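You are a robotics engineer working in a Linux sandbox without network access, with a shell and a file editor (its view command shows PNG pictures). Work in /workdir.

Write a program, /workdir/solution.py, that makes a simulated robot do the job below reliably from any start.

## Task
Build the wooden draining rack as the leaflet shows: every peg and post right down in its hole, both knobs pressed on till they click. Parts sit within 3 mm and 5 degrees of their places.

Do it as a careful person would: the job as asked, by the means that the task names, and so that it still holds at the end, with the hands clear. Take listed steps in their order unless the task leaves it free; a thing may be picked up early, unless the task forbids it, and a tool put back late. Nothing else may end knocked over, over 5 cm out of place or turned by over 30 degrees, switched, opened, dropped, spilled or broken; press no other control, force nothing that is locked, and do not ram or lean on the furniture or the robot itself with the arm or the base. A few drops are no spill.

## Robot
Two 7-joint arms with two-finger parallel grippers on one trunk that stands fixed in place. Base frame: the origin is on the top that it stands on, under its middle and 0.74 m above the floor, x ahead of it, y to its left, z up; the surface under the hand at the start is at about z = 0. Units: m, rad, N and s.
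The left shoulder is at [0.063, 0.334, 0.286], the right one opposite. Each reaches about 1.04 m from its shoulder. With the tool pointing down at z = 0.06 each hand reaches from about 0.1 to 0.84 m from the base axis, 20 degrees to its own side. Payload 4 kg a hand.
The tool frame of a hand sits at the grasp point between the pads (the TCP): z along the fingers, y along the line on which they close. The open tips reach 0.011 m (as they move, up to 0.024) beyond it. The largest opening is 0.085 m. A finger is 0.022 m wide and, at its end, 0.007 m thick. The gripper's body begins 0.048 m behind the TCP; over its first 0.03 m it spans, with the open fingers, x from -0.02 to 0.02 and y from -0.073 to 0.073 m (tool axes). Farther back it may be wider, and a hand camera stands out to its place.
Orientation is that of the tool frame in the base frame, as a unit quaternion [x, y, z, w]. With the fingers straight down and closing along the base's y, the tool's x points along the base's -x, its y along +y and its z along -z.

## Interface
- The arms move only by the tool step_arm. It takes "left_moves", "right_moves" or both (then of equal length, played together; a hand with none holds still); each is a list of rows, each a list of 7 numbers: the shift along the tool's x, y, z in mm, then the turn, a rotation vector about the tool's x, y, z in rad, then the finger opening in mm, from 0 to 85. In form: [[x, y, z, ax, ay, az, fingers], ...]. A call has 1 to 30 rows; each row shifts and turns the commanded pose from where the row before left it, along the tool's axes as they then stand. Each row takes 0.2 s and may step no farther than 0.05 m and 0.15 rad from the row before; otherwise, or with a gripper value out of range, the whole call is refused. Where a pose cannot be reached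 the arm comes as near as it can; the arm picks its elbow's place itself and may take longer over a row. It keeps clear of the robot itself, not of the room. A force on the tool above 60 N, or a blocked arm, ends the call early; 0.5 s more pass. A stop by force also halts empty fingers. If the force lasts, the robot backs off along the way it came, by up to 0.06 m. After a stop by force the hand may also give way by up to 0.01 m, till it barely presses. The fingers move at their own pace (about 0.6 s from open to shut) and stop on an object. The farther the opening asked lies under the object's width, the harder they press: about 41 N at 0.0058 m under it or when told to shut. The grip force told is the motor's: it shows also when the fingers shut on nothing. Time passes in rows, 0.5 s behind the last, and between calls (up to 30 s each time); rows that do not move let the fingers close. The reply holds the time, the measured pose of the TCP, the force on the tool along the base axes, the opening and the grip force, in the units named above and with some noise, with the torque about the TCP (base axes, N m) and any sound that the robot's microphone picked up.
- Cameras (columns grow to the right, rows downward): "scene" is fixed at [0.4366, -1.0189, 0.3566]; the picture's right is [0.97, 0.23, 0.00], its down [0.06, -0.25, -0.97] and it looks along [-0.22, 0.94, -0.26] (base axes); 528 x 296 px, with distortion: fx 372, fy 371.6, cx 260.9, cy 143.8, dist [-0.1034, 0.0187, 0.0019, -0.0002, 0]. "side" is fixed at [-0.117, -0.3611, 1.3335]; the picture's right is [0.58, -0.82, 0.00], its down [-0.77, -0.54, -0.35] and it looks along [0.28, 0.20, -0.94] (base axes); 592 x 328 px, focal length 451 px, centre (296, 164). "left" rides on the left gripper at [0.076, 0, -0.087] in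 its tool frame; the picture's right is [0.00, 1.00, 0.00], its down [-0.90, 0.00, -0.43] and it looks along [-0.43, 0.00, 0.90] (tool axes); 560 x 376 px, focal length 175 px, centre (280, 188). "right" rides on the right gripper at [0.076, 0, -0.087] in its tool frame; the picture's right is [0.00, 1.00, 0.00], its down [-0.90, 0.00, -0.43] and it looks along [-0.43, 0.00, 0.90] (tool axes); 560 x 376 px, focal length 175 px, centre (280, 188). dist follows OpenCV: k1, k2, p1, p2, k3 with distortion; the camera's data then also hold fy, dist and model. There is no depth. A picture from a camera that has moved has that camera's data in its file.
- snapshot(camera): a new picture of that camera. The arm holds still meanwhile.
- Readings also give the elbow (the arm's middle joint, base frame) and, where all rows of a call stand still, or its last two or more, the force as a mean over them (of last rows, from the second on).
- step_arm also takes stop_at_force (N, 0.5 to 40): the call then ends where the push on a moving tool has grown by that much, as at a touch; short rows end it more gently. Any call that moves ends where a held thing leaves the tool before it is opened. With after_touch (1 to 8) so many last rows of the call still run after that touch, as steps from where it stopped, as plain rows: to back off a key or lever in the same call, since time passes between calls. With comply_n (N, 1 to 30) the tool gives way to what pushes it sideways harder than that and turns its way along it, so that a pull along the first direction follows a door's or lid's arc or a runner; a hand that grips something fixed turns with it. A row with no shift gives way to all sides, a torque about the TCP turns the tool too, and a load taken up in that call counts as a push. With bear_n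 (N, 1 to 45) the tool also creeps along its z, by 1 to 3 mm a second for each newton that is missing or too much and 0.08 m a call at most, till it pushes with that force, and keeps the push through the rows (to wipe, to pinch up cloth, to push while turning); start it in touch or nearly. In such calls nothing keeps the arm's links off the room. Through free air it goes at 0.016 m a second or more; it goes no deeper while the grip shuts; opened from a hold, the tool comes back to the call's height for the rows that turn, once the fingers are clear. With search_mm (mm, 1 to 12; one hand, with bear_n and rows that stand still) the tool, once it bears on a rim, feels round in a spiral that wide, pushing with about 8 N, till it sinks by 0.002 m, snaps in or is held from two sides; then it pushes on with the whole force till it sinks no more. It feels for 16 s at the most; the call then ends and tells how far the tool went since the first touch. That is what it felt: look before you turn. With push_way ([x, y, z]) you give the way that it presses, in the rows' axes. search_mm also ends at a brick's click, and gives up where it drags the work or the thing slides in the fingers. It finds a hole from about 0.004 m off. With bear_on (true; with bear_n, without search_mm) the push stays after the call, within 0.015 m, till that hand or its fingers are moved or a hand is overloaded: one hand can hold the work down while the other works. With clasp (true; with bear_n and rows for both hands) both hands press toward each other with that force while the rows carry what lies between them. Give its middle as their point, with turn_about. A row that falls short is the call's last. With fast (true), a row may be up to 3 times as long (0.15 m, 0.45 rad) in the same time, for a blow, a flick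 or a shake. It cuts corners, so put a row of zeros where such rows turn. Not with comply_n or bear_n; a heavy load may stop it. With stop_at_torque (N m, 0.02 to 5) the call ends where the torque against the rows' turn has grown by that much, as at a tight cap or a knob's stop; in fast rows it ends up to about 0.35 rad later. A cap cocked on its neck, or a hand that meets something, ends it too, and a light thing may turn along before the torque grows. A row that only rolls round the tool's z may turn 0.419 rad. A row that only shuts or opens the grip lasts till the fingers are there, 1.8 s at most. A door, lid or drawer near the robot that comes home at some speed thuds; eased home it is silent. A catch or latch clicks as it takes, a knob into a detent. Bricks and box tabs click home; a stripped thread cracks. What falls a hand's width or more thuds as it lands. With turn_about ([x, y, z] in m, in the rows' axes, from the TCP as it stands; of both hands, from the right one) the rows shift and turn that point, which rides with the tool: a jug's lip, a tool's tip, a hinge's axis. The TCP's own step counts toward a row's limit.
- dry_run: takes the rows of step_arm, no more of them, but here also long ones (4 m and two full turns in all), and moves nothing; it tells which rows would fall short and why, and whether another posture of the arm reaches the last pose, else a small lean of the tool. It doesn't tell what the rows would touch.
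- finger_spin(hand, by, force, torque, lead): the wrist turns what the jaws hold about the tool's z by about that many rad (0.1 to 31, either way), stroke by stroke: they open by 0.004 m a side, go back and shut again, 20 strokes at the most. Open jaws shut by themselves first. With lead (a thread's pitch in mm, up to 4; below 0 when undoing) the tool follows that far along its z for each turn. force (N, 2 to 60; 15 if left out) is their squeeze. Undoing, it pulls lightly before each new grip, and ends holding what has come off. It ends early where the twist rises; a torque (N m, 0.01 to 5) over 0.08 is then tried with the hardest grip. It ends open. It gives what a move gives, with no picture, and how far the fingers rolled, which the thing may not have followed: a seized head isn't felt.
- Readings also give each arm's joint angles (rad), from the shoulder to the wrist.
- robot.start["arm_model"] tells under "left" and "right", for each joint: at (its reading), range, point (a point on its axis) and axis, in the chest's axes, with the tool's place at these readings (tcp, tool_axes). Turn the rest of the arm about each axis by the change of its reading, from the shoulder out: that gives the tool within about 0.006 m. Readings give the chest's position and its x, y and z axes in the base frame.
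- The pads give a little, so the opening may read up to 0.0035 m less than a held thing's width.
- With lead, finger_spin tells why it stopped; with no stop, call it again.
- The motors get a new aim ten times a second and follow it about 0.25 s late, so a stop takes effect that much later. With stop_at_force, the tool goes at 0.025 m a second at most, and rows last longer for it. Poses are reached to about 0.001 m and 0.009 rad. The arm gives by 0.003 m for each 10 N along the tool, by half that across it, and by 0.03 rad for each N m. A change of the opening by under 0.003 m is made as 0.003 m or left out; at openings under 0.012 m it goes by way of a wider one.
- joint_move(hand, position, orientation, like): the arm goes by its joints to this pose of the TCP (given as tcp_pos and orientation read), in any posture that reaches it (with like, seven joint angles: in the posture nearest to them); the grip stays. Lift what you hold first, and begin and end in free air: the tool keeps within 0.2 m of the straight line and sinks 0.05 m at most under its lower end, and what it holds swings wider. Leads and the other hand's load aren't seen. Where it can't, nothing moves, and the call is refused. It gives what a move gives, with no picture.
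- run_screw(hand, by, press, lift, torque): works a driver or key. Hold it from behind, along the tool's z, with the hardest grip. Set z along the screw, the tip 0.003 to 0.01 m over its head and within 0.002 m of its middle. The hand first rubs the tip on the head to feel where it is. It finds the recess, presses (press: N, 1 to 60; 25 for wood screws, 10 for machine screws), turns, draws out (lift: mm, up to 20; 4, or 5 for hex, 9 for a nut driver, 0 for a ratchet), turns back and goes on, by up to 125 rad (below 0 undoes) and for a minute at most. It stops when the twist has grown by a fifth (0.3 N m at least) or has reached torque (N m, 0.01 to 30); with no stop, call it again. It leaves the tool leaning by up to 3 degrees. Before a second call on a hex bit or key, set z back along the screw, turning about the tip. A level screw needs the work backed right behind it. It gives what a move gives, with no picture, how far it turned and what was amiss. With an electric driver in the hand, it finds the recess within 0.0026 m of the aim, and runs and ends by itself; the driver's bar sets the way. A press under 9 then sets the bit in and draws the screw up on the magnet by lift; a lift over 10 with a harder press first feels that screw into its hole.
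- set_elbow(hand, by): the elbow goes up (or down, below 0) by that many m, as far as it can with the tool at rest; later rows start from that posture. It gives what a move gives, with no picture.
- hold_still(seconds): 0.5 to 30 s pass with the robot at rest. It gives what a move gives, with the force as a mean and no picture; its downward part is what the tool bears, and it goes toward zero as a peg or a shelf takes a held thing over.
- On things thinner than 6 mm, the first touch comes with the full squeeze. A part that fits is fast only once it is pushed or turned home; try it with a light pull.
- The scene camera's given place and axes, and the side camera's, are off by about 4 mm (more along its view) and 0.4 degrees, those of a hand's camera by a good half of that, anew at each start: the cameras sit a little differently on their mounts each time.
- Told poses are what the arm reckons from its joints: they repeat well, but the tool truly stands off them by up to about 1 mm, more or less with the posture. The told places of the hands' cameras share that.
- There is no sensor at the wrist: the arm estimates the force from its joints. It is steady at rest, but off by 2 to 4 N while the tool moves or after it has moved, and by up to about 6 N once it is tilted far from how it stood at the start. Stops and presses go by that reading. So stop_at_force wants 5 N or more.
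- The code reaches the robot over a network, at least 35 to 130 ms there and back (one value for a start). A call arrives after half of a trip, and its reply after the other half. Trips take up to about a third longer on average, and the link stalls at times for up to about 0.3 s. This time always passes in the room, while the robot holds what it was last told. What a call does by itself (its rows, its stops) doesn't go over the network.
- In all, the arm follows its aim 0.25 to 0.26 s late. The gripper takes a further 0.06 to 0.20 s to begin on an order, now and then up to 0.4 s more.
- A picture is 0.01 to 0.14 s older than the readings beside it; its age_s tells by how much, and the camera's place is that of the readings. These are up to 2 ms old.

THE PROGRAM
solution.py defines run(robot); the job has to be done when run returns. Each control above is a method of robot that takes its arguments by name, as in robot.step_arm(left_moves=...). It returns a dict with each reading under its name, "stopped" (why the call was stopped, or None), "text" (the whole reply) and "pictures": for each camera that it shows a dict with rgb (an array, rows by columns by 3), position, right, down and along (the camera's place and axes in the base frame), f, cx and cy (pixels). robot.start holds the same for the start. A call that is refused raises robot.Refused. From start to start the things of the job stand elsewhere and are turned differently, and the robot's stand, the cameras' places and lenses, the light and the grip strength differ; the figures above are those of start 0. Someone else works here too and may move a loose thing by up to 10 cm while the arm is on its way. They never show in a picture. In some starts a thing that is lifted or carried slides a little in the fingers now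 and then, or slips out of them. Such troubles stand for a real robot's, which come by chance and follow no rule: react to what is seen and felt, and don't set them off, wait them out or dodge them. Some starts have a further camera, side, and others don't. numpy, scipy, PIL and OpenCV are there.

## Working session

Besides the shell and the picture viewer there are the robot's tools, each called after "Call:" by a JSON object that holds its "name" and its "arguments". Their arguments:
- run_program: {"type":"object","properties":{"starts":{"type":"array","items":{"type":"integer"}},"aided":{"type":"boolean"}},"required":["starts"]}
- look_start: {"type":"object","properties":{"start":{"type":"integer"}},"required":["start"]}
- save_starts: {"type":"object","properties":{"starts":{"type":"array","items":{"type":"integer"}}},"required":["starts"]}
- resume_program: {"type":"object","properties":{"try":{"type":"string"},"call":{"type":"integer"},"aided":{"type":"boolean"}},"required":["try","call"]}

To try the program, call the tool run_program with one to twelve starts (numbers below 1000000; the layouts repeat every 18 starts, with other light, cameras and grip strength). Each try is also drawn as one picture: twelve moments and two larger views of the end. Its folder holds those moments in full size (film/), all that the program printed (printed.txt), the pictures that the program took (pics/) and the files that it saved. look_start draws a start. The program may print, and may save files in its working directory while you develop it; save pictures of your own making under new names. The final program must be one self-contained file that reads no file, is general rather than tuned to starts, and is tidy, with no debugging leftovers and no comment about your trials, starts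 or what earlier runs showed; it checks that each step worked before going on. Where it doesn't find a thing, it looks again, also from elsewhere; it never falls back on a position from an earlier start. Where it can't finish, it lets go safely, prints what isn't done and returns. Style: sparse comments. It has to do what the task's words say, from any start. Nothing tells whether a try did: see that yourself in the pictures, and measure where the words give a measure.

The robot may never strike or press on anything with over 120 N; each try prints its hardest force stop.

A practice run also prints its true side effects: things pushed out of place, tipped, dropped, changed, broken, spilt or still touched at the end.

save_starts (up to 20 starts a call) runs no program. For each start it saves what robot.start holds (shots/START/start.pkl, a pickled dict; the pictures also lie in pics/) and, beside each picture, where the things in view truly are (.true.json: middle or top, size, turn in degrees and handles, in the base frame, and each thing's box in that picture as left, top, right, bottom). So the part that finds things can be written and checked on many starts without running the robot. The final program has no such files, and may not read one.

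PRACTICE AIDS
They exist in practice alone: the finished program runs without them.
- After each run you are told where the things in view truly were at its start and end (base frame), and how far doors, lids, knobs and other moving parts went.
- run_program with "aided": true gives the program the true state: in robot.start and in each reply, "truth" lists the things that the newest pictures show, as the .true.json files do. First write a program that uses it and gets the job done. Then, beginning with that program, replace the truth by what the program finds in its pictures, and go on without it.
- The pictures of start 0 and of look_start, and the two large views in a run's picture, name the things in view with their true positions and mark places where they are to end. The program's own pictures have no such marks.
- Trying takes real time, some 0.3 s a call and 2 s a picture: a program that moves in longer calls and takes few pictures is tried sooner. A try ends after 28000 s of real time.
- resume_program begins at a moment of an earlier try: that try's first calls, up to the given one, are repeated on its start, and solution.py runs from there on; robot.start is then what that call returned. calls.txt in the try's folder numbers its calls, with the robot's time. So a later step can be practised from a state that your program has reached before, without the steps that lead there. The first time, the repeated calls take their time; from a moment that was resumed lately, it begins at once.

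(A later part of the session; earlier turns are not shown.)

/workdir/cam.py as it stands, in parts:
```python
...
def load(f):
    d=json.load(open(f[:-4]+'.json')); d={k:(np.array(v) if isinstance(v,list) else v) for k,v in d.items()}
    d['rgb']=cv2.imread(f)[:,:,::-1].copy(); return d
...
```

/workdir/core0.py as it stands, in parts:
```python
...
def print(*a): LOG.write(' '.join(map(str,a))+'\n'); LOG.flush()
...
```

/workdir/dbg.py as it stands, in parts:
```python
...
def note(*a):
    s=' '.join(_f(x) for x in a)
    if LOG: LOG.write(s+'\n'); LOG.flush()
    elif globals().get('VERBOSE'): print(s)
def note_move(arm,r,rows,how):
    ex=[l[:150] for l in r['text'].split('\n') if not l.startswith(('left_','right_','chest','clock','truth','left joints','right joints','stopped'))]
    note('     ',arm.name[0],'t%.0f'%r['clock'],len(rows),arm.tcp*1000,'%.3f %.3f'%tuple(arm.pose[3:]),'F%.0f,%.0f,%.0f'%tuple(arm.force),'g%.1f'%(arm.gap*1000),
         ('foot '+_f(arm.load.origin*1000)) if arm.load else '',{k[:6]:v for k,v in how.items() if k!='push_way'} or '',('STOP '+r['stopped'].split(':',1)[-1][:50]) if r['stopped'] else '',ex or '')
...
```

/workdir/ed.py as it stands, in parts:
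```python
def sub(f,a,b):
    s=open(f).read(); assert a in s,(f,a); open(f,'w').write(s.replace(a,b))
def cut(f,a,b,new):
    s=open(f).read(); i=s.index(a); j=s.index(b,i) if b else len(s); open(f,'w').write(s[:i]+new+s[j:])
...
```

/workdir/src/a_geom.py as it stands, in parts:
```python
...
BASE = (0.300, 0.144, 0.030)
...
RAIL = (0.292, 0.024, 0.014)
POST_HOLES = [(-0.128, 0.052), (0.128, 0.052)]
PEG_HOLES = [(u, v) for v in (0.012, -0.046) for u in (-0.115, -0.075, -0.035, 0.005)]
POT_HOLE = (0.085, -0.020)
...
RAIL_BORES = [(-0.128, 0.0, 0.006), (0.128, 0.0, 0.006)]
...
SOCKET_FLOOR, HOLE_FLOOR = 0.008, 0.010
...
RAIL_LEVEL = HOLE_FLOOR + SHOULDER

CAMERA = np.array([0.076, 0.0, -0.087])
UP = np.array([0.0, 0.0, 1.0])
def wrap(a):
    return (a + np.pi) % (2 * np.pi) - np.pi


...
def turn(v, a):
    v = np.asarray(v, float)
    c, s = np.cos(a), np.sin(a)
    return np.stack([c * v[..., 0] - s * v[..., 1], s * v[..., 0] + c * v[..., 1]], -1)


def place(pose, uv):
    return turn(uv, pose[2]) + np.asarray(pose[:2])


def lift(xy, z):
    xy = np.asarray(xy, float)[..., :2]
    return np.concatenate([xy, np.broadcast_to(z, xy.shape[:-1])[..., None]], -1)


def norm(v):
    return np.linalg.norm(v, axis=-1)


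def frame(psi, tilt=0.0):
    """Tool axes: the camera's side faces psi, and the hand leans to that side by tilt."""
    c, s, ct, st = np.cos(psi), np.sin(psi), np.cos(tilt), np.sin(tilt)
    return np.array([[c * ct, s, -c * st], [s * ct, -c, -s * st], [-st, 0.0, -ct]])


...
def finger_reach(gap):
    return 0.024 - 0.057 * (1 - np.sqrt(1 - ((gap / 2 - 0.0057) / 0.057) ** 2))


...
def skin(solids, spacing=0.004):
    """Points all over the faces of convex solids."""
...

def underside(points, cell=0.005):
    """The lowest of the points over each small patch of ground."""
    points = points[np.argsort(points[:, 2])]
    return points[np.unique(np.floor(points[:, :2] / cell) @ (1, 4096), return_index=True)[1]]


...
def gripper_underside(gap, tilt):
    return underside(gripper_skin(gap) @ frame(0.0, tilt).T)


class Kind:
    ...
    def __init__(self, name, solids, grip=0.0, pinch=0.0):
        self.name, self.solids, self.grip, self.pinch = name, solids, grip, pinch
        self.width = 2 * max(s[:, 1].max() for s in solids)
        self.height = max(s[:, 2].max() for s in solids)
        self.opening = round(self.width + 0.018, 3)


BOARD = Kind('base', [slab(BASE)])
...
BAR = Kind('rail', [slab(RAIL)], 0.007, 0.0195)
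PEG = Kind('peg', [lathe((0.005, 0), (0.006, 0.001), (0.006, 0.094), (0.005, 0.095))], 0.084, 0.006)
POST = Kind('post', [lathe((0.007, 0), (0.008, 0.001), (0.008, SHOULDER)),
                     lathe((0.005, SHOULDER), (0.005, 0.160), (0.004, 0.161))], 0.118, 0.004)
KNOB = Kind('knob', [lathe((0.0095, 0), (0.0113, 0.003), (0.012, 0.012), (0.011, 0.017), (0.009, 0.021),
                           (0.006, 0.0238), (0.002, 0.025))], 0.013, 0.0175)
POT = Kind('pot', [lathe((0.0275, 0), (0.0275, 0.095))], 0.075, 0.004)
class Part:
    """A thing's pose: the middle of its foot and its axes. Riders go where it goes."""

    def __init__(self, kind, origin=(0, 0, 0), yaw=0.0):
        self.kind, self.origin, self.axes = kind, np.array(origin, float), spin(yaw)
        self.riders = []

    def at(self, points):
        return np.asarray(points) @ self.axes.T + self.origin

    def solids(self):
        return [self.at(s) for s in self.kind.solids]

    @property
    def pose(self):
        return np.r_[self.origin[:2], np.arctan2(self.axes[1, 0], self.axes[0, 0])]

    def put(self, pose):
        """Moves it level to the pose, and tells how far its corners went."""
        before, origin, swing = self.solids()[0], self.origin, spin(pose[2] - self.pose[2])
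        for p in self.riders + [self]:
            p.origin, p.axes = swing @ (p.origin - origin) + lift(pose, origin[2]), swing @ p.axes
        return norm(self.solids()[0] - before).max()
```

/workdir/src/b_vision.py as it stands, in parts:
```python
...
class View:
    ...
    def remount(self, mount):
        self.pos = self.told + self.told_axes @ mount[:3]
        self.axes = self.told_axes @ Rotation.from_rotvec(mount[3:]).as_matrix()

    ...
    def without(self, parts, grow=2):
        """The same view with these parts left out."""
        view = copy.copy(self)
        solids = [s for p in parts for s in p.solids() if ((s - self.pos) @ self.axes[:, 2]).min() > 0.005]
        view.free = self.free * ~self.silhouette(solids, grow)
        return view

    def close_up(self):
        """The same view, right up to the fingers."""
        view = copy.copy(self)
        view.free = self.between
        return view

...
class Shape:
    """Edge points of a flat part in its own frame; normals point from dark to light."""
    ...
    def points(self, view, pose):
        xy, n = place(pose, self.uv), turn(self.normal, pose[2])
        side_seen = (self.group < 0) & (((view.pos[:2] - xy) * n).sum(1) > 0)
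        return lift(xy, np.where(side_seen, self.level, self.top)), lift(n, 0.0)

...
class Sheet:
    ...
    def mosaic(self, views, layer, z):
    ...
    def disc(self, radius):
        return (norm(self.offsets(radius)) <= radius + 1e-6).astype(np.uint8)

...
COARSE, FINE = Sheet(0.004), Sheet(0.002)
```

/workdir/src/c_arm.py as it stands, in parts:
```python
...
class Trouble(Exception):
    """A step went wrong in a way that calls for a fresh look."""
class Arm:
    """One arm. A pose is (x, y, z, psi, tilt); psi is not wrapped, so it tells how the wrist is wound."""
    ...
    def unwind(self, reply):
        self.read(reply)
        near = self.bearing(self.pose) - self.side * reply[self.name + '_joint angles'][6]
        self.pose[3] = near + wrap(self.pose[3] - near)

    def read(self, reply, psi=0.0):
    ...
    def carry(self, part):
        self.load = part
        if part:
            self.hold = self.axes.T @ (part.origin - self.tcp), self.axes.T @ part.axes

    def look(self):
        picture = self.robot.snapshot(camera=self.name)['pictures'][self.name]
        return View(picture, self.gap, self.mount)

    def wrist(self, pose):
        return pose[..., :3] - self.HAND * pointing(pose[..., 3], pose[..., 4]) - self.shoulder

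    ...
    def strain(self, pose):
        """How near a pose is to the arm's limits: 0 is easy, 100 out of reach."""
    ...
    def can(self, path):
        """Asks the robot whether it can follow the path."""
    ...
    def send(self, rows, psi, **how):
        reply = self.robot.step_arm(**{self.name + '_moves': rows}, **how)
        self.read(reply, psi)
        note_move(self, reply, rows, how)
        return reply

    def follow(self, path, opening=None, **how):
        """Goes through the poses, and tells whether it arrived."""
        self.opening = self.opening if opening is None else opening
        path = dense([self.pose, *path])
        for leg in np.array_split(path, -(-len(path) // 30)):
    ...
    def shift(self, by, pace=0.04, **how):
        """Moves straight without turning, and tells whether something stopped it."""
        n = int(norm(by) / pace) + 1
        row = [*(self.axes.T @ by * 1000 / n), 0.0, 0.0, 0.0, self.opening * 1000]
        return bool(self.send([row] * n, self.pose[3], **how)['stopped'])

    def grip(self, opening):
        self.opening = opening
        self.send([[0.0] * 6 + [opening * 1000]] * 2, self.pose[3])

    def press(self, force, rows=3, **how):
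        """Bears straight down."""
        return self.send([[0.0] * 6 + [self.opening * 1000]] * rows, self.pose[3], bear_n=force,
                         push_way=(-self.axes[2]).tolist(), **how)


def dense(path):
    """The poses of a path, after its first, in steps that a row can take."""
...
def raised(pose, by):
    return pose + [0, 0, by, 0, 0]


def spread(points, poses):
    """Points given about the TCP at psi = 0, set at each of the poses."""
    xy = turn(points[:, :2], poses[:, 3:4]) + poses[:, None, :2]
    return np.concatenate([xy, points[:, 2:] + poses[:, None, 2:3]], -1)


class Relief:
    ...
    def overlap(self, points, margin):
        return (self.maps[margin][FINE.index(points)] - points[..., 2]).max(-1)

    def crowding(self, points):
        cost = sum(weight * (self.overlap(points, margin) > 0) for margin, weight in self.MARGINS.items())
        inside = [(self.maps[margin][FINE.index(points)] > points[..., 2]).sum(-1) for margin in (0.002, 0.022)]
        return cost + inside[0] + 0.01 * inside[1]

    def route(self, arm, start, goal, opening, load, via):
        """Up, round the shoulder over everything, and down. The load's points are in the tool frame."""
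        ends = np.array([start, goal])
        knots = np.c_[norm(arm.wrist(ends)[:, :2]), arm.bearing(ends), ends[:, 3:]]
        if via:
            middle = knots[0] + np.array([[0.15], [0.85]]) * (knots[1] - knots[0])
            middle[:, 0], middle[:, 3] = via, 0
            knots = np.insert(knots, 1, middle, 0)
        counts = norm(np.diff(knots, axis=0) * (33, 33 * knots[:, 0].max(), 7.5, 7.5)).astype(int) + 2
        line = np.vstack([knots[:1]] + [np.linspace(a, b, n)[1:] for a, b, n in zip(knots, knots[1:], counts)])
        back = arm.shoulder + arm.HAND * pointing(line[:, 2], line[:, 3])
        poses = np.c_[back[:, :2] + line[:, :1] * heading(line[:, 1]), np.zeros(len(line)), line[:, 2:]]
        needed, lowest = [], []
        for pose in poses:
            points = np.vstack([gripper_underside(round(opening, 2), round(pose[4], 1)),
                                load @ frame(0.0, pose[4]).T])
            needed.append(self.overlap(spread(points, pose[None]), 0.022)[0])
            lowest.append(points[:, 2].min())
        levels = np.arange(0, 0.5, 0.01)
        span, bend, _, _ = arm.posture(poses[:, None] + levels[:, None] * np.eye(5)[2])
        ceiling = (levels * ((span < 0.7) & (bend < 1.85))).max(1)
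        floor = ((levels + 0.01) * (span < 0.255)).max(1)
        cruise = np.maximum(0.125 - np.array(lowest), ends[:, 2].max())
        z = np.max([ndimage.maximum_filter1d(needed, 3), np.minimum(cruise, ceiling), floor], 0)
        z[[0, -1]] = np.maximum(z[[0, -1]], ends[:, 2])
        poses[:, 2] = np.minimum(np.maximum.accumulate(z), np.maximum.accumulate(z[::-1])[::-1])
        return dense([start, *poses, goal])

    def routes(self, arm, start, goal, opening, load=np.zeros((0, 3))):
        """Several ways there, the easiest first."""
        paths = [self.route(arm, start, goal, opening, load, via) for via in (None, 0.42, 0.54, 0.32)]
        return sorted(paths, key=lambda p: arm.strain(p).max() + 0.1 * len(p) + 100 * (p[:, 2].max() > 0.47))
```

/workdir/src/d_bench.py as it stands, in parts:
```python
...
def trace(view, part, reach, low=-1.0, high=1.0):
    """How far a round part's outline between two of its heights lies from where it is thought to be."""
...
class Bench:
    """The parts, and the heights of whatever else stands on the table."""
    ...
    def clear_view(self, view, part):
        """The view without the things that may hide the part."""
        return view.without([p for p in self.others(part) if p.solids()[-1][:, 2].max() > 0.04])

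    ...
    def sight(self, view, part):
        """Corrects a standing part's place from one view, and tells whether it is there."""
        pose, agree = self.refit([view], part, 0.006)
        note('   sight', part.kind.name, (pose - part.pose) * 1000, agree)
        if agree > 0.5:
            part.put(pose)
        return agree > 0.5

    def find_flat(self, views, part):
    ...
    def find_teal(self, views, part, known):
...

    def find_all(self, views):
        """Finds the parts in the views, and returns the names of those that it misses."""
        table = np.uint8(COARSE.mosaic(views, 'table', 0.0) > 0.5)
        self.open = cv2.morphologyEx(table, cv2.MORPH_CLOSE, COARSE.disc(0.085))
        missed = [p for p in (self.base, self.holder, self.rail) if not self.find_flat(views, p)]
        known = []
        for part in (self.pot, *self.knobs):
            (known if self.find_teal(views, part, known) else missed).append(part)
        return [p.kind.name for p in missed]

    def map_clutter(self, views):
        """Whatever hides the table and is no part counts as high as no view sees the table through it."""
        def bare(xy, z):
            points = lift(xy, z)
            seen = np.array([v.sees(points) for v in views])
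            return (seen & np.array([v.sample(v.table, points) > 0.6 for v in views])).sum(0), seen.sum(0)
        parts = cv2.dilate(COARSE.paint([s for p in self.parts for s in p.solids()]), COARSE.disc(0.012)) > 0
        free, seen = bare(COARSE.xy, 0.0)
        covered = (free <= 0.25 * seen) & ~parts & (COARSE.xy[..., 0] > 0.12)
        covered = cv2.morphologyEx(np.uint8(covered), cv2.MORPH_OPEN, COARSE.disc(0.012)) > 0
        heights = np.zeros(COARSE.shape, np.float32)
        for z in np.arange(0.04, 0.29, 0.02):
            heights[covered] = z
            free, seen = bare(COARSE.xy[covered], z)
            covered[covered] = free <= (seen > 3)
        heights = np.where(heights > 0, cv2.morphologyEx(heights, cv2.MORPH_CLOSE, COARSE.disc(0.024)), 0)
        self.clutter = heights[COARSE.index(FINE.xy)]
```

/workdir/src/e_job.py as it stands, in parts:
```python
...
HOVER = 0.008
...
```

```bash
cd /workdir && cat src/e_job.py; cat dbg.py; cat dev.py; cat rep.py; cat ed.py; cat mk.sh
```

```text
# ---------------------------------------------------------------- the job

TILTS = {PEG: (0.15, 0.3, 0.0, 0.45, -0.15, 0.6), POST: (0.0, 0.15, 0.3, -0.15, 0.45),
         KNOB: (0.0, 0.15, -0.15, 0.3, -0.3, 0.45, -0.45, 0.6, -0.6, 0.7, -0.7),
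         POT: (0.0, 0.15, -0.15, 0.3, -0.3, 0.45, 0.6), BAR: (-0.3, -0.45)}
HOVER = 0.008


def pinch_pose(kind, point, psi, tilt):
    psi, tilt = np.broadcast_arrays(psi, tilt)
    return np.concatenate([point - kind.pinch * pointing(psi, tilt), psi[..., None], tilt[..., None]], -1)


class Job:
    def __init__(self, robot):
        self.arms = [Arm(robot, name) for name in ('right', 'left')]
        self.bench = Bench(self.arms)
        self.active = None

    # ---- getting about

    def load_points(self, arm):
        return underside(skin(arm.load.solids(), 0.008), 0.008) - arm.tcp if arm.load else np.zeros((0, 3))

    def path(self, arm, goal):
        return self.bench.relief(arm.load).route(arm, arm.pose, goal, arm.opening, self.load_points(arm) @ arm.axes)

    def travel(self, arm, goal, opening=None):
        if self.active not in (None, arm):
            self.park(self.active)
        self.active = arm
        path = self.path(arm, goal)
        if not arm.can(path) or not arm.follow(path, opening):
            raise Trouble('the %s arm could not get there' % arm.name)

    def rest(self, arm):
        return np.r_[arm.shoulder[:2] + (0.12, 0.31 * arm.side), 0.40, 1.2 * arm.side, 0.0]

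    def park(self, arm):
        arm.follow(self.path(arm, self.rest(arm)))
        self.active = None

    def nudge(self, arm, target):
        """Brings the foot of the held part to the target."""
        for _ in range(4):
            miss = target - arm.load.origin
            if norm(miss[:2]) < 0.0003 and abs(miss[2]) < 0.0015:
                break
            arm.shift(miss, stop_at_force=10)

    # ---- looking round

    def survey(self):
        bench, views = self.bench, {}
        for arm in self.arms:
            arm.follow([np.r_[arm.tcp[:2], max(arm.tcp[2], 0.38), arm.pose[3:]]], 0.085)
        for arm in sorted(self.arms, key=lambda a: -a.side * a.tcp[1]):
            self.park(arm)
        for arm in self.arms:
            s, views[arm] = arm.side, []
            for pose in ((0.30, 0.42 * s, 0.36, 0, 0.15), (0.30, 0.15 * s, 0.36, 0, 0.15),
                         (0.30, 0.02 * s, 0.36, -1.57 * s, 0), (0.33, 0.22 * s, 0.36, -2.9 * s, 0)):
                self.travel(arm, np.array(pose))
                views[arm].append(arm.look())
        every = sum(views.values(), [])
        missed = bench.find_all(every)
        if missed:
            raise Trouble('cannot find the ' + ', '.join(missed))
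        bench.map_clutter(every)
        for arm in self.arms[::-1]:
            close = self.calibrate(arm)
            views[arm] += close
            for view in views[arm]:
                view.remount(arm.mount)
        bench.find_all(every)
        bench.map_clutter(sum(views.values(), []))

    def calibrate(self, arm):
        base = self.bench.base
        over = np.r_[max(base.origin[0], 0.22), base.origin[1], 0.22, 0.0, 0.0]
        out = arm.wrist(over)[:2]
        over[:2] += out / norm(out) * max(0.29 - norm(out), 0)
        views = []
        for roll in (-2.0, 0.0, 2.0):
            over[3] = arm.bearing(over) + roll * arm.side
            self.travel(arm, over)
            views.append(arm.look())
        arm.mount, pose, rms = calibrate(views, base.pose, arm.mount)
        note('cal', arm.name, arm.mount * 1000, pose, rms)
        base.put(pose)
        return views

    # ---- choosing a grasp

    def rate(self, arm, relief, poses, opening, foot):
        """The cost of having the hand at each pose, with the camera's view of the foot unbroken."""
        hand = spread(gripper_underside(opening, poses[0, 4]), poses)
        eye = spread((frame(0.0, poses[0, 4]) @ CAMERA)[None], poses)
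        ray = foot + np.linspace(0.15, 1, 18)[:, None] * (eye - foot)
        hidden = relief.overlap(ray, 0.004) > 0
        return (np.maximum(arm.strain(poses), arm.strain(raised(poses, 0.05))) + relief.crowding(hand) + 5 * hidden)

    def grasps(self, part, seat):
        """Ways to bring the part's foot to the seat, the best first: (arm, pose to pick, pose to place)."""
        kind, relief, options = part.kind, self.bench.relief(part), []
        for arm, (rank, tilt) in itertools.product(self.arms, enumerate(TILTS[kind])):
            low = (finger_reach(kind.width) - kind.pinch) * np.cos(tilt) + 0.011 * abs(np.sin(tilt))
            grip = max(kind.grip, low + 0.003)
            ends = []
            for foot, yaw in ((part.origin, part.pose[2]), (seat, self.bench.base.pose[2])):
                bearing = arm.bearing(np.r_[foot, 0, 0])
                if kind is BAR:
                    psi = bearing + wrap(yaw + np.array([0, np.pi]) - bearing)
                    point = foot + lift(0.012 * heading(psi), grip)
                else:
                    psi, point = bearing + np.arange(-3.1, 3.11, 0.1), foot + grip * UP
                poses = pinch_pose(kind, point, psi, tilt)
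                top = lift(foot, max(foot[2], BASE[2]) + HOVER)
                cost = self.rate(arm, relief, poses, kind.opening, top) + 0.1 * abs(psi - bearing)
                ends.append([(cost[i], poses[i]) for i in np.argsort(cost)[[0, 1] if kind is BAR else [0, 4]]])
            for (a, pick), (b, put) in itertools.product(*ends):
                options.append((a + b + 0.35 * rank + 0.7 * (arm is not self.active), arm, pick, put))
        options.sort(key=lambda o: o[0])
        note('plan', kind.name, *[(o[0], o[1].name[0], o[2][4]) for o in options[:3]])
        return [o[1:] for o in options if o[0] < 100]

    # ---- picking up

    def hover(self, part, pose):
        return raised(pose, part.solids()[-1][:, 2].max() + 0.047 - pose[2])

    def approach(self, part, seat):
        """Takes a hand to above the part, and returns it with its poses to pick and to place."""
        for arm, pick, put in self.grasps(part, seat)[:12]:
            over = self.hover(part, pick)
            if self.active not in (None, arm):
                self.park(self.active)
            if not arm.can(dense([*self.path(arm, over), pick])):
                continue
            self.travel(arm, over, part.kind.opening)
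            load = (underside(skin(part.solids(), 0.008), 0.008) - pick[:3]) @ frame(*pick[3:])
            onward = self.bench.relief(part).route(arm, pick, raised(put, 0.03), part.kind.width, load)
            if arm.can(dense([pick, *onward, put])):
                return arm, pick, put
        raise Trouble('no hand can bring the %s to its place' % part.kind.name)

    def pick(self, part, seat):
        bench, kind = self.bench, part.kind
        arm, pick, put = self.approach(part, seat)
        stand = bench.holder if part in bench.holder.riders else part
        before = part.pose
        if bench.sight(arm.look(), stand) is None:
            raise Trouble('the %s is not where it was' % stand.kind.name)
        swing = wrap(part.pose[2] - before[2])
        pick = np.r_[part.origin[:2] + turn(pick[:2] - before[:2], swing), pick[2], pick[3] + swing, pick[4]]
        arm.follow([np.r_[pick[:2], arm.tcp[2], pick[3:]]])
        if arm.shift(pick[:3] - arm.tcp, stop_at_force=8):
            raise Trouble('the hand met something on its way to the %s' % kind.name)
        arm.grip(0.0)
        if abs(arm.gap - kind.width + 0.001) > 0.003:
            raise Trouble('the %s is not between the fingers' % kind.name)
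        if part in bench.holder.riders:
            bench.holder.riders.remove(part)
        part.origin -= arm.axes[:, 1] * (arm.axes[:, 1] @ (part.at((0, 0, kind.grip)) - arm.tcp))
        arm.carry(part)
        arm.shift(0.025 * UP, 0.01)
        return arm, put

    # ---- putting in

    def gauge(self, arm, view, reach):
        """Corrects where the held part's foot is."""
        part = arm.load
        move, agree = trace(view, part, reach, high=0.025)
        head = trace(view, part, reach, low=part.kind.height - 0.012)
        note('   gauge', move * 1000, agree, 'head', head[0] * 1000, head[1])
        if agree > 0.5:
            part.origin = part.origin + move
            arm.carry(part)
        return agree > 0.5

    def align(self, arm, spot):
        """Brings the foot of the held part to a spot given in the base's frame."""
        for reach in (0.006, 0.003, 0.003):
            view = arm.look()
            if self.bench.sight(view, self.bench.base) is None:
                raise Trouble('the base is not where it was')
            self.gauge(arm, view, reach)
            miss = norm((self.bench.base.at(spot) - arm.load.origin)[:2])
            self.nudge(arm, self.bench.base.at(spot))
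            if miss < 0.001:
                break

    def release(self, arm):
        part = arm.load
        arm.carry(None)
        self.bench.base.riders.append(part)
        arm.grip(part.kind.opening - 0.004)
        arm.shift((self.hover(part, arm.pose) - arm.pose)[:3])

    def plug(self, part, hole):
        base = self.bench.base
        arm, put = self.pick(part, base.at((*hole, HOLE_FLOOR)))
        self.travel(arm, raised(put, BASE[2] + HOVER - HOLE_FLOOR))
        for attempt in range(3):
            self.align(arm, (*hole, BASE[2] + HOVER))
            arm.shift((HOLE_FLOOR - 0.006 - part.origin[2]) * UP, 0.004, stop_at_force=14)
            note('RESULT', part.kind.name, attempt, (part.origin - base.at((*hole, HOLE_FLOOR))) * 1000)
            if part.origin[2] > HOLE_FLOOR + 0.006:
                arm.look()
                arm.press(15, search_mm=4)
                note('RESULT search', (part.origin - base.at((*hole, HOLE_FLOOR))) * 1000)
            if part.origin[2] < HOLE_FLOOR + 0.006:
                break
            arm.shift((BASE[2] + HOVER - part.origin[2]) * UP)
        else:
            raise Trouble('the %s does not go into its hole' % part.kind.name)
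        arm.press(20)
        part.origin, part.axes = base.at((*hole, HOLE_FLOOR)), np.eye(3)
        self.release(arm)
        view = arm.look()
        self.bench.sight(view, base)
        note('   check', *trace(view, part, 0.003, 0.025, 0.06))

    def fit_rail(self):
        bench = self.bench
        rail, base = bench.rail, bench.base
        seat = np.r_[np.mean(POST_HOLES, 0), RAIL_LEVEL]
        arm, put = self.pick(rail, base.at(seat))
        top = HOLE_FLOOR + POST.height
        aside = raised(put, top + HOVER - RAIL_LEVEL)
        aside[:3] += 0.035 * base.axes[:, 1]
        self.travel(arm, aside)
        view = arm.look()
        bench.sight(view, base)
        pose, agree = Shape(RAIL, RAIL_BORES, 0.6, rail.origin[2]).fit([view], rail.pose, 0.005, 0.024)
        note('   rail', (pose - rail.pose) * 1000, agree)
        rail.put(pose)
        arm.carry(rail)
        for _ in range(3):
            swing = wrap(2 * (base.pose[2] - rail.pose[2])) / 2
            note('   swing', swing * 1000)
            if abs(swing) < 0.0015:
                break
            arm.follow([arm.pose + [0, 0, 0, swing, 0]])
        self.nudge(arm, base.at(lift(seat, top + 0.004)))
        note('   swing', wrap(2 * (base.pose[2] - rail.pose[2])) / 2 * 1000)
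        arm.look()
        arm.shift((RAIL_LEVEL - 0.012 - rail.origin[2]) * UP, 0.004, stop_at_force=12)
        note('RESULT rail', (rail.origin - base.at(seat)) * 1000)
        arm.look()
        if rail.origin[2] > RAIL_LEVEL + 0.008:
            arm.press(12, search_mm=4)
            note('RESULT search', (rail.origin - base.at(seat)) * 1000)
            arm.look()
        arm.press(15)
        rail.origin, rail.axes = base.at(seat), base.axes
        self.release(arm)
        arm.look()

    def fit_knob(self, knob, hole):
        bench, base = self.bench, self.bench.base
        seat = (*hole, RAIL_LEVEL + RAIL[2])
        arm, put = self.pick(knob, base.at(seat))
        self.travel(arm, raised(put, 0.03))
        view = arm.look()
        bench.sight(view, base)
        self.gauge(arm, view, 0.005)
        self.nudge(arm, base.at((*hole, HOLE_FLOOR + POST.height + 0.003)))
        arm.look()
        arm.shift((seat[2] - 0.008 - knob.origin[2]) * UP, 0.003, stop_at_force=10)
        note('RESULT knob', (knob.origin - base.at(seat)) * 1000)
        arm.press(30, 6)
        note('RESULT press', (knob.origin - base.at(seat)) * 1000)
        knob.origin, knob.axes = base.at(seat), np.eye(3)
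        self.release(arm)
        arm.look()

    def build(self):
        bench = self.bench
        self.survey()
        for post, hole in zip(bench.rods, POST_HOLES):
            self.plug(post, hole)
        self.fit_rail()
        for knob, hole in zip(bench.knobs, POST_HOLES):
            self.fit_knob(knob, hole)
        for peg, hole in zip(bench.rods[2:], PEG_HOLES):
            self.plug(peg, hole)
        self.plug(bench.pot, POT_HOLE)
        self.park(self.active)


def run(robot):
    try:
        Job(robot).build()
    except Trouble as e:
        print('Not done:', e)

np.set_printoptions(suppress=True,linewidth=250,precision=3)
import os,time
LOG=open('log.txt','w') if not globals().get('OFFLINE') else None
def _f(x):
    if isinstance(x,(float,np.floating)): return '%.3f'%x
    if isinstance(x,(tuple,list)): return '('+' '.join(_f(y) for y in x)+')'
    if isinstance(x,np.ndarray) and x.ndim==1: return '['+' '.join(('%.1f' if abs(x).max()>4 else '%.3f')%y for y in x)+']'
    return str(x)
NCALL=[0]
def note(*a):
    s=' '.join(_f(x) for x in a)
    if LOG: LOG.write(s+'\n'); LOG.flush()
    elif globals().get('VERBOSE'): print(s)
def note_move(arm,r,rows,how):
    ex=[l[:150] for l in r['text'].split('\n') if not l.startswith(('left_','right_','chest','clock','truth','left joints','right joints','stopped'))]
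    note('     ',arm.name[0],'t%.0f'%r['clock'],len(rows),arm.tcp*1000,'%.3f %.3f'%tuple(arm.pose[3:]),'F%.0f,%.0f,%.0f'%tuple(arm.force),'g%.1f'%(arm.gap*1000),
         ('foot '+_f(arm.load.origin*1000)) if arm.load else '',{k[:6]:v for k,v in how.items() if k!='push_way'} or '',('STOP '+r['stopped'].split(':',1)[-1][:50]) if r['stopped'] else '',ex or '')
_look=Arm.look
def _look2(self):
    v=_look(self); NCALL[0]+=1; v.n=NCALL[0]
    note('    look#%d'%NCALL[0],self.name[0])
    if LOG and 'JOB' in globals():
        import pickle
        B=JOB[0].bench
        with open('state.pkl','ab') as f: pickle.dump(dict(n=NCALL[0],arm=self.name,gap=self.gap,mount=self.mount,load=B.parts.index(self.load) if self.load else None,parts=[(p.origin,p.axes) for p in B.parts]),f)
    return v
Arm.look=_look2
_init=Job.__init__
def _init2(self,robot):
    _init(self,robot); globals()['JOB']=[self]
Job.__init__=_init2
import glob,json,sys,time,cv2,numpy as np,pickle,types
from cam import load
from mos import mos
from truth import truth
OFFLINE=True
for f in sorted(glob.glob('src/*.py'))+['dbg.py']: exec(compile(open(f).read(),f,'exec'))
def things(s):
    N={}
    for t in truth(s%18): N.setdefault(t['name'],[]).append(t)
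    return N
def tp(t): return np.array([*t['centre'][:2],np.radians(t['yaw'])])
def fake(s=0): return types.SimpleNamespace(start=pickle.load(open(f'shots/{s%18}/start.pkl','rb')))
from dev import *
import dev
def states(d):
    S=[];f=open(d+'/state.pkl','rb')
    try:
        while 1: S.append(pickle.load(f))
    except EOFError: pass
    fs=sorted(x for x in glob.glob(d+'/pics/*.png') if not x.split('/')[-1].startswith('000'))
    return {s['n']:dict(s,f=fs[s['n']-1]) for s in S}
def scene(s):
    B=Bench([Arm(fake(),n) for n in ('left','right')]); c=load(s['f'])
    for p,(o,a) in zip(B.parts,s['parts']): p.origin,p.axes=o.copy(),a.copy()
    B.holder.riders=[p for p in B.rods if abs(p.origin[2]-0.008)<1e-6]
    v=View(c,s['gap'],s['mount']); v.rgb=c['rgb']
    return B,v,(B.parts[s['load']] if s['load'] is not None else None)
def zoom(v,centre,w,h,K,parts=(),pts=None,label=''):
    x0,y0=int(np.clip(centre[0]-w/2,0,560-w)),int(np.clip(centre[1]-h/2,0,376-h))
    im=cv2.resize(v.rgb[y0:y0+h,x0:x0+w,::-1],None,fx=K,fy=K,interpolation=cv2.INTER_CUBIC)
    def dr(U,col):
        for u in U: cv2.circle(im,tuple(np.round((u-[x0,y0]+0.5)*K-0.5).astype(int)),0 if K<4 else 1,col,-1)
    for p in parts:
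        for s in p.solids(): dr(outline(v,s)[0][::2],(0,255,0))
    if pts is not None: dr(v.project(pts),(0,0,255))
    cv2.putText(im,str(label),(2,12),0,0.45,(0,255,255),1)
    return im
if __name__=='__main__':
    out=[]
    for a in sys.argv[1:]:
        d,ns=a.split(':'); d=glob.glob('runs/'+d.replace('_','_start'))[0]; S=states(d)
        for n in ns.split(','):
            B,v,p=scene(S[int(n)])
            out.append(zoom(v,(280,200),90,150,3,[p] if p else [],BASE_SHAPE.points(v,B.base.pose)[0],a.split(':')[0]+':'+n))
    mos(out,'viz/a.png',6,1)
def sub(f,a,b):
    s=open(f).read(); assert a in s,(f,a); open(f,'w').write(s.replace(a,b))
def cut(f,a,b,new):
    s=open(f).read(); i=s.index(a); j=s.index(b,i) if b else len(s); open(f,'w').write(s[:i]+new+s[j:])
G,V,A,B,E=['src/'+x for x in ('a_geom.py','b_vision.py','c_arm.py','d_bench.py','e_job.py')]
cat src/*.py dbg.py $1 > solution.py && python3 -m py_compile solution.py
```

```bash
cd /workdir && cp -r src src_old_ctx2 && cat > e1.py <<'EOF'
from ed import *
# geometry: a thinned cloud for each kind
sub(G,'''def underside(points, cell=0.005):''','''def thinned(points, cell):
    return points[np.unique(np.floor(points / cell) @ (1, 1024, 1024 ** 2), return_index=True)[1]]


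def underside(points, cell=0.005):''')
sub(G,'''        self.opening = round(self.width + 0.018, 3)
''','''        self.opening = round(self.width + 0.018, 3)
        self.cloud = thinned(skin(solids, 0.006), 0.008)
''')
sub(G,'''    @property
    def pose(self):''','''    @property
    def top(self):
        return max(s[:, 2].max() for s in self.solids())

    @property
    def pose(self):''')
# arm
sub(A,'''        self.read(reply, psi)
        note_move(self, reply, rows, how)
        return reply
''','''        self.read(reply, psi)
        note_move(self, reply, rows, how)
        if self.load and self.gap < self.load.kind.width - 0.006:
            part, self.load = self.load, None
            self.unwind(reply)
            raise Trouble('the %s slipped out of the fingers' % part.kind.name)
        return reply
''')
sub(A,'''    def look(self):
        picture = self.robot.snapshot(camera=self.name)['pictures'][self.name]''','''    def cargo(self):
        """Points of the held part in the tool frame."""
        return self.load.kind.cloud @ self.hold[1].T + self.hold[0] if self.load else np.zeros((0, 3))

    def look(self):
        picture = self.robot.snapshot(camera=self.name)['pictures'][self.name]''')
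sub(A,'''cruise = np.maximum(0.125 - np.array(lowest), ends[:, 2].max())''','''cruise = np.maximum(CRUISE - np.array(lowest), ends[:, 2].max())''')
sub(A,'''    def routes(self, arm, start, goal, opening, load=np.zeros((0, 3))):''','''    def routes(self, arm, start, goal, opening, load):''')
sub(G,'''CAMERA = np.array''','''HOVER, CRUISE = 0.008, 0.2
CAMERA = np.array''')
sub(B,'''p.solids()[-1][:, 2].max() > 0.04''','''p.top > 0.04''')
cut(B,'''    def find_all(self, views):''','''    def map_clutter''','''    def find_all(self, views, held):
        """Finds the parts that stand on the table, and returns those that it misses."""
        views = [v.without(held, 3) for v in views]
        table = np.uint8(COARSE.mosaic(views, 'table', 0.0) > 0.5)
        self.open = cv2.morphologyEx(table, cv2.MORPH_CLOSE, COARSE.disc(0.085))
        missed = [p for p in (self.base, self.holder) if not self.find_flat(views, p)]
        known = list(self.base.riders)
        for part in (self.rail, self.pot, *self.knobs):
            if part not in known + held:
                found = self.find_flat(views, part) if part is self.rail else self.find_teal(views, part, known)
                (known if found else missed).append(part)
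        return missed

''')
open(E,'w').write('''

# ---------------------------------------------------------------- the job

TILTS = {PEG: (0.15, 0.3, 0.0, 0.45, -0.15, 0.6), POST: (0.0, 0.15, 0.3, -0.15, 0.45),
         KNOB: (0.0, 0.15, -0.15, 0.3, -0.3, 0.45, -0.45, 0.6, -0.6, 0.7, -0.7),
         POT: (0.0, 0.15, -0.15, 0.3, -0.3, 0.45, 0.6), BAR: (-0.3, -0.45)}
OUTLOOKS = [[(0.30, 0.42, 0.36, 0, 0.15), (0.30, 0.15, 0.36, 0, 0.15),
             (0.30, 0.02, 0.36, -1.57, 0), (0.33, 0.22, 0.36, -2.9, 0)],
            [(0.22, 0.56, 0.36, 1.2, 0), (0.40, 0.30, 0.38, 0, 0), (0.24, 0.10, 0.34, -2.6, 0)]]


def foot_in_hand(kind, tilt):
    """Where a part's foot lies in the tool frame when it is held upright at this tilt."""
    low = (finger_reach(kind.width) - kind.pinch) * np.cos(tilt) + 0.011 * abs(np.sin(tilt))
    return kind.pinch * UP - np.array([0.012 * (kind is BAR), 0, max(kind.grip, low + 0.003)]) @ frame(0.0, tilt)


class Job:
    def __init__(self, robot):
        self.arms = [Arm(robot, name) for name in ('right', 'left')]
        self.bench = Bench(self.arms)
        self.active = None

    # ---- getting about

    def way(self, arm, goal, opening=0.0, then=()):
        """A path to the goal that the arm can follow and go on from, or None. The other arm makes room."""
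        if self.active not in (None, arm):
            self.park(self.active)
        relief, opening = self.bench.relief(arm.load), max(opening, arm.opening, arm.gap)
        paths = relief.routes(arm, arm.pose, goal, opening, arm.cargo())
        return next((p for p in paths if arm.can(dense([*p, *then]))), None)

    def fly(self, arm, path, opening=None, watch=None):
        """Follows the path; comes down gently, and only if the watched part is still in its place."""
        self.active = arm
        aloft = np.argmax(norm((path - path[-1]) * (1, 1, 0, 1, 1)) < 1e-6) + 1
        if not arm.follow(path[:aloft], opening):
            raise Trouble('the %s arm was held up' % arm.name)
        if watch and not self.bench.sight(arm.look(), watch):
            raise Trouble('the %s is not where it was' % watch.kind.name)
        if aloft < len(path) and arm.shift(path[-1, :3] - arm.tcp, stop_at_force=12):
            raise Trouble('the %s hand met something' % arm.name)

    def travel(self, arm, goal):
        """Goes to the goal if it can, and tells whether it did."""
        path = self.way(arm, np.array(goal, float))
        if path is not None:
            self.fly(arm, path)
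        return path is not None

    def park(self, arm):
        rest = np.r_[arm.shoulder[:2] + (0.12, 0.31 * arm.side), 0.40, 1.2 * arm.side, 0.0]
        self.active = arm
        if not self.travel(arm, rest):
            arm.follow([raised(arm.pose, max(0.38 - arm.tcp[2], 0))])
            if arm.tcp[2] < 0.27 or not arm.swing(rest):
                raise Trouble('the %s arm cannot get out of the way' % arm.name)
        self.active = None

    def nudge(self, arm, target):
        """Brings the foot of the held part to the target."""
        for _ in range(4):
            miss = target - arm.load.origin
            if norm(miss[:2]) < 0.0003 and abs(miss[2]) < 0.0015:
                break
            arm.shift(miss, stop_at_force=10)

    # ---- looking round

    def held(self):
        return [arm.load for arm in self.arms if arm.load]

    def survey(self):
        """Finds the parts from above, from further places if need be. Returns each arm's views."""
        views = {arm: [] for arm in self.arms}
        for poses in OUTLOOKS:
            for arm in sorted(self.arms, key=lambda a: a is not self.active):
                for pose in poses:
                    if self.travel(arm, np.multiply(pose, (1, arm.side, 1, arm.side, 1))):
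                        views[arm].append(arm.look().without(self.held(), 3))
            every = sum(views.values(), [])
            missed = self.bench.find_all(every, self.held())
            if not missed:
                return views
        raise Trouble('cannot find the ' + ' and the '.join(p.kind.name for p in missed))

    def calibrate(self, arm):
        base = self.bench.base
        over = np.r_[max(base.origin[0], 0.22), base.origin[1], 0.22, 0.0, 0.0]
        out = arm.wrist(over)[:2]
        over[:2] += out / norm(out) * max(0.29 - norm(out), 0)
        views = []
        for roll in (-2.0, 0.0, 2.0):
            over[3] = arm.bearing(over) + roll * arm.side
            if self.travel(arm, over):
                views.append(arm.look())
        mount, pose, error = calibrate(views, base.pose, arm.mount)
        note('cal', arm.name, mount * 1000, pose, error)
        arm.mount = mount
        base.put(pose)
        return views

    def prepare(self):
        bench = self.bench
        for arm in self.arms:
            arm.follow([raised(arm.pose, max(0.38 - arm.tcp[2], 0))], 0.085)
        for arm in sorted(self.arms, key=lambda a: -a.side * a.tcp[1]):
            self.park(arm)
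        views = self.survey()
        every = sum(views.values(), [])
        bench.map_clutter(every)
        for arm in self.arms[::-1]:
            views[arm] += self.calibrate(arm)
            for view in views[arm]:
                view.remount(arm.mount)
        bench.find_all(every, [])
        bench.map_clutter(sum(views.values(), []))

    # ---- choosing a grasp

    def stances(self, arm, relief, opening, offset, tilt, foot, psi=None, count=2):
        """The best few hand poses, unlike each other, that put a point of the tool frame at the foot."""
        bearing = arm.bearing(np.r_[foot, 0, 0])
        psi = bearing + (np.arange(-3.1, 3.11, 0.1) if psi is None else wrap(np.asarray(psi) - bearing))
        poses = np.c_[np.tile(foot, (len(psi), 1)), psi, np.full(len(psi), tilt)]
        poses[:, :3] = spread(-(frame(0.0, tilt) @ offset)[None], poses)[:, 0]
        hand = spread(gripper_underside(opening, round(tilt, 2)), poses)
        eye = spread((frame(0.0, tilt) @ CAMERA)[None], poses)
        mark = lift(foot, max(foot[2], BASE[2]) + HOVER)
        hidden = relief.overlap(mark + np.linspace(0.15, 1, 18)[:, None] * (eye - mark), 0.004) > 0
        cost = (np.maximum(arm.strain(poses), arm.strain(raised(poses, 0.05))) + relief.crowding(hand)
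                + 5 * hidden + 0.1 * abs(psi - bearing))
        best = []
        while len(best) < count and cost.min() < 100:
            k = cost.argmin()
            best.append((cost[k], poses[k]))
            cost[abs(psi - psi[k]) < 0.8] = np.inf
        return best

    def grasps(self, part, seat):
        """Ways to bring the part's foot to the seat: [cost, arm, pose to pick, pose to place]."""
        kind, relief, options = part.kind, self.bench.relief(part), []
        for arm, (rank, tilt) in itertools.product(self.arms, enumerate(TILTS[kind])):
            ends = [self.stances(arm, relief, kind.opening, foot_in_hand(kind, tilt), tilt, foot,
                                 yaw + np.array([0, np.pi]) if kind is BAR else None)
                    for foot, yaw in ((part.origin, part.pose[2]), (seat, self.bench.base.pose[2]))]
            for (a, pick), (b, put) in itertools.product(*ends):
                options.append([a + b + 0.35 * rank + 0.7 * (arm is not self.active), arm, pick, put])
        return options

    # ---- picking up

    def hover(self, part, pose):
        return raised(pose, part.top + 0.047 - pose[2])

    def approach(self, part, seat):
        """An arm that can take the part to the seat, its path to above the part, and its pose to pick."""
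        options, relief = self.grasps(part, seat), self.bench.relief(part)
        for _ in range(min(len(options), 30)):
            options.sort(key=lambda o: o[0])
            cost, arm, pick, put = options.pop(0)
            note('plan', part.kind.name, cost, arm.name, pick, put)
            path = self.way(arm, self.hover(part, pick), part.kind.opening, [pick])
            if path is not None:
                cargo = (part.at(part.kind.cloud) - pick[:3]) @ frame(*pick[3:])
                for onward in relief.routes(arm, pick, raised(put, 0.04), part.kind.width, cargo)[:3]:
                    if arm.can(dense([*path, pick, *onward, put])):
                        return arm, path, pick
            for option in options:
                like = option[2] - pick if path is None else option[3] - put
                option[0] += 3 * (option[1] is arm and norm(like) < 0.35)
        raise Trouble('no hand can bring the %s to its place' % part.kind.name)

    def pick(self, part, seat):
        bench, kind = self.bench, part.kind
        arm, path, pick = self.approach(part, seat)
        stand = bench.holder if part in bench.holder.riders else part
        before = part.pose
        self.fly(arm, path, kind.opening, stand)
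        if not bench.sight(arm.look(), stand):
            raise Trouble('the %s is not where it was' % stand.kind.name)
        swing = wrap(part.pose[2] - before[2])
        pick = np.r_[part.origin[:2] + turn(pick[:2] - before[:2], swing), pick[2], pick[3] + swing, pick[4]]
        arm.follow([np.r_[pick[:2], arm.tcp[2], pick[3:]]])
        if arm.shift(pick[:3] - arm.tcp, stop_at_force=8):
            raise Trouble('the hand met something on its way to the %s' % kind.name)
        arm.grip(0.0)
        if abs(arm.gap - kind.width + 0.001) > 0.003:
            arm.grip(kind.opening)
            raise Trouble('the %s is not between the fingers' % kind.name)
        if stand is not part:
            stand.riders.remove(part)
        part.origin -= arm.axes[:, 1] * (arm.axes[:, 1] @ (part.at((0, 0, kind.grip)) - arm.tcp))
        arm.carry(part)
        arm.shift(0.025 * UP, 0.01)

    # ---- putting in

    def deliver(self, arm, spot, height):
        """Carries the held part upright to a height over a spot given in the base's frame."""
        part, base = arm.load, self.bench.base
        offset, up = arm.hold[0], arm.hold[1][:, 2]
        psi = base.pose[2] + np.array([0, np.pi]) if part.kind is BAR else None
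        for _, put in self.stances(arm, self.bench.relief(part), part.kind.opening, offset,
                                   np.arctan2(-up[0], -up[2]), base.at(spot), psi, 5):
            path = self.way(arm, raised(put, height - spot[2]), then=[put])
            if path is not None:
                return self.fly(arm, path, watch=base)
        raise Trouble('the %s cannot be brought to its place' % part.kind.name)

    def sight_base(self, arm):
        view = arm.look()
        if not self.bench.sight(view, self.bench.base):
            raise Trouble('the base is not where it was')
        return view

    def gauge(self, arm, view, reach):
        """Corrects where the held part's foot is."""
        part = arm.load
        move, agree = trace(view.close_up() if part.kind is KNOB else view, part, reach, high=0.025)
        note('   gauge', move * 1000, agree)
        if agree > 0.5:
            part.origin = part.origin + move
            arm.carry(part)

    def align(self, arm, spot):
        """Brings the foot of the held part to a spot given in the base's frame."""
        for reach in (0.008, 0.003, 0.003):
            self.gauge(arm, self.sight_base(arm), reach)
            miss = self.bench.base.at(spot) - arm.load.origin
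            self.nudge(arm, self.bench.base.at(spot))
            if norm(miss[:2]) < 0.001 and abs(miss[2]) < 0.003:
                break

    def lower(self, arm, depth, force):
        """Lowers the held part till it meets something or its foot is at the depth."""
        arm.shift((depth - arm.load.origin[2]) * UP, 0.004, stop_at_force=force)

    def release(self, arm, spot):
        """Lets go of the part at its spot on the base, and tells how far above that it seemed to be."""
        part, base = arm.load, self.bench.base
        excess = part.origin[2] - spot[2]
        note('RESULT', part.kind.name, (part.origin - base.at(spot)) * 1000)
        arm.carry(None)
        part.origin, part.axes = base.at(spot), base.axes
        base.riders.append(part)
        arm.grip(part.kind.opening - 0.004)
        arm.shift((self.hover(part, arm.pose) - arm.pose)[:3])
        return excess

    def tamp(self, part, force):
        """Presses on a fitted part's top with shut fingers, and tells how much too high that stands."""
        relief, tip = self.bench.relief(part), finger_reach(0.0) * UP
        options = [(cost + 20 * abs(tilt) + (arm is not self.active), arm, pose)
                   for arm, tilt in itertools.product(self.arms, (0.0, 0.15, -0.15, 0.3))
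                   for cost, pose in self.stances(arm, relief, 0.0, tip, tilt, lift(part.origin, part.top))]
        for _, arm, pose in sorted(options, key=lambda o: o[0]):
            path = self.way(arm, raised(pose, 0.03), then=[pose])
            if path is not None:
                break
        else:
            raise Trouble('no hand can press on the %s' % part.kind.name)
        self.fly(arm, path, 0.0, self.bench.base)
        self.sight_base(arm)
        arm.shift(lift(part.origin, part.top + 0.01) - arm.tcp - arm.axes @ tip, stop_at_force=8)
        if arm.shift((part.top - 0.01 - (arm.tcp + arm.axes @ tip)[2]) * UP, 0.003, stop_at_force=8):
            arm.press(force, 6)
        excess = (arm.tcp + arm.axes @ tip)[2] - part.top
        note('RESULT tamp', part.kind.name, excess * 1000, 'snap' in arm.heard)
        arm.shift(0.03 * UP)
        return excess

    def plug(self, arm, spot):
        part, rim = arm.load, BASE[2] - 0.005
        self.deliver(arm, spot, BASE[2] + 0.025)
        self.nudge(arm, lift(part.origin, BASE[2] + HOVER))
        for attempt in range(4):
            self.align(arm, lift(spot, BASE[2] + HOVER))
            self.lower(arm, spot[2] - 0.006, 14)
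            note('   lowered', attempt, (part.origin - self.bench.base.at(spot)) * 1000)
            if part.origin[2] > rim:
                part.origin = lift(part.origin, BASE[2] - 0.0005)
                arm.carry(part)
                if attempt:
                    arm.press(15, search_mm=4)
            if part.origin[2] < rim:
                break
            arm.shift(HOVER * UP)
        else:
            raise Trouble('the %s does not go into its hole' % part.kind.name)
        arm.press(20)
        excess = self.release(arm, spot)
        move, agree = trace(self.sight_base(arm), part, 0.003, 0.025, 0.06)
        note('   check', move * 1000, agree)
        if abs(excess) > 0.003 and part.kind is not POT and abs(self.tamp(part, 25)) > 0.003:
            raise Trouble('the %s is not right down in its hole' % part.kind.name)

    def fit_rail(self, arm, spot):
        rail, base = arm.load, self.bench.base
        top = HOLE_FLOOR + POST.height
        self.deliver(arm, spot, top + 0.02)
        for attempt in range(3):
            self.nudge(arm, base.at(lift(spot, top + HOVER) + (0, 0.035, 0)))
            view = self.sight_base(arm)
            pose, agree = Shape(RAIL, RAIL_BORES, 0.6, rail.origin[2]).fit([view], rail.pose, 0.005, 0.024)
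            note('   rail', (pose - rail.pose) * 1000, agree)
            if agree > 0.4:
                rail.put(pose)
                arm.carry(rail)
            for _ in range(3):
                swing = wrap(2 * (base.pose[2] - rail.pose[2])) / 2
                if abs(swing) > 0.0015:
                    arm.follow([arm.pose + [0, 0, 0, swing, 0]])
            self.nudge(arm, base.at(lift(spot, top + 0.004)))
            self.lower(arm, spot[2] - 0.012, 12)
            note('   lowered', attempt, (rail.origin - base.at(spot)) * 1000)
            if rail.origin[2] > spot[2] + 0.008:
                arm.press(12, search_mm=4)
            if abs(rail.origin[2] - spot[2]) < 0.008:
                break
            arm.shift((top + HOVER - rail.origin[2]) * UP, 0.01)
        else:
            raise Trouble('the rail does not go onto the posts')
        arm.press(15)
        self.release(arm, spot)
        self.sight_base(arm)

    def fit_knob(self, arm, spot):
        knob, top = arm.load, HOLE_FLOOR + POST.height
        self.deliver(arm, spot, top + 0.018)
        arm.heard = ''
        for attempt in range(3):
            self.gauge(arm, self.sight_base(arm), 0.005)
            self.nudge(arm, self.bench.base.at(lift(spot, top + 0.003)))
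            self.lower(arm, spot[2] - 0.008, 10)
            note('   lowered', attempt, (knob.origin - self.bench.base.at(spot)) * 1000)
            if knob.origin[2] > top - 0.004:
                arm.press(12, search_mm=3)
            if knob.origin[2] < top - 0.004:
                break
            arm.shift((top + 0.018 - knob.origin[2]) * UP)
        else:
            raise Trouble('the knob does not go onto its post')
        arm.press(30, 6)
        self.release(arm, spot)
        self.sight_base(arm)
        for force in (38, 45):
            if not any('snap' in a.heard for a in self.arms):
                self.tamp(knob, force)
        if not any('snap' in a.heard for a in self.arms):
            raise Trouble('the knob does not click')

    # ---- the order of work

    def steps(self):
        bench = self.bench
        return ([(post, self.plug, lift(hole, HOLE_FLOOR)) for post, hole in zip(bench.rods, POST_HOLES)]
                + [(bench.rail, self.fit_rail, lift(np.mean(POST_HOLES, 0), RAIL_LEVEL))]
                + [(knob, self.fit_knob, lift(hole, RAIL_LEVEL + RAIL[2])) for knob, hole in zip(bench.knobs, POST_HOLES)]
                + [(peg, self.plug, lift(hole, HOLE_FLOOR)) for peg, hole in zip(bench.rods[2:], PEG_HOLES)]
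                + [(bench.pot, self.plug, lift(POT_HOLE, HOLE_FLOOR))])

    def fit(self, part, method, spot):
        for attempt in range(3):
            try:
                if attempt:
                    self.survey()
                if part in self.bench.base.riders:
                    return
                if part not in self.held():
                    self.pick(part, self.bench.base.at(spot))
                for arm in self.arms:
                    arm.heard = ''
                return method(self.active, spot)
            except Trouble as trouble:
                print('Looking again:', trouble)
                note('TROUBLE', trouble)
                if 'slipped' in str(trouble):
                    self.active.look()
                    try:
                        self.survey()
                    except Trouble:
                        pass
                    raise
        raise Trouble('the %s is not fitted' % part.kind.name)

    def build(self):
        self.prepare()
        for step_ in self.steps():
            self.fit(*step_)
        self.park(self.active)


def run(robot):
    try:
        Job(robot).build()
    except Trouble as e:
        print('Not done:', e)
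''')
EOF
python3 e1.py && sh mk.sh && python3 -c "
from dev import *
print([ (k.name,len(k.cloud)) for k in (PEG,POST,KNOB,POT,BAR,BOARD)])
for k in (PEG,KNOB,BAR):
  for t in TILTS[k][:2]: print(k.name,t,foot_in_hand(k,t), frame(0,t)@foot_in_hand(k,t))
"
```

```text
[('peg', 48), ('post', 118), ('knob', 44), ('pot', 384), ('rail', 304), ('base', 1697)]
peg 0.15 [0.013 0.    0.089] [-0.001  0.    -0.09 ]
peg 0.3 [0.025 0.    0.086] [-0.002  0.    -0.09 ]
knob 0.0 [0.   0.   0.03] [ 0.    0.   -0.03]
knob 0.15 [0.002 0.    0.03 ] [-0.003  0.    -0.03 ]
rail -0.3 [-0.014  0.     0.026] [-0.006  0.    -0.029]
rail -0.45 [-0.016  0.     0.025] [-0.004  0.    -0.029]
```

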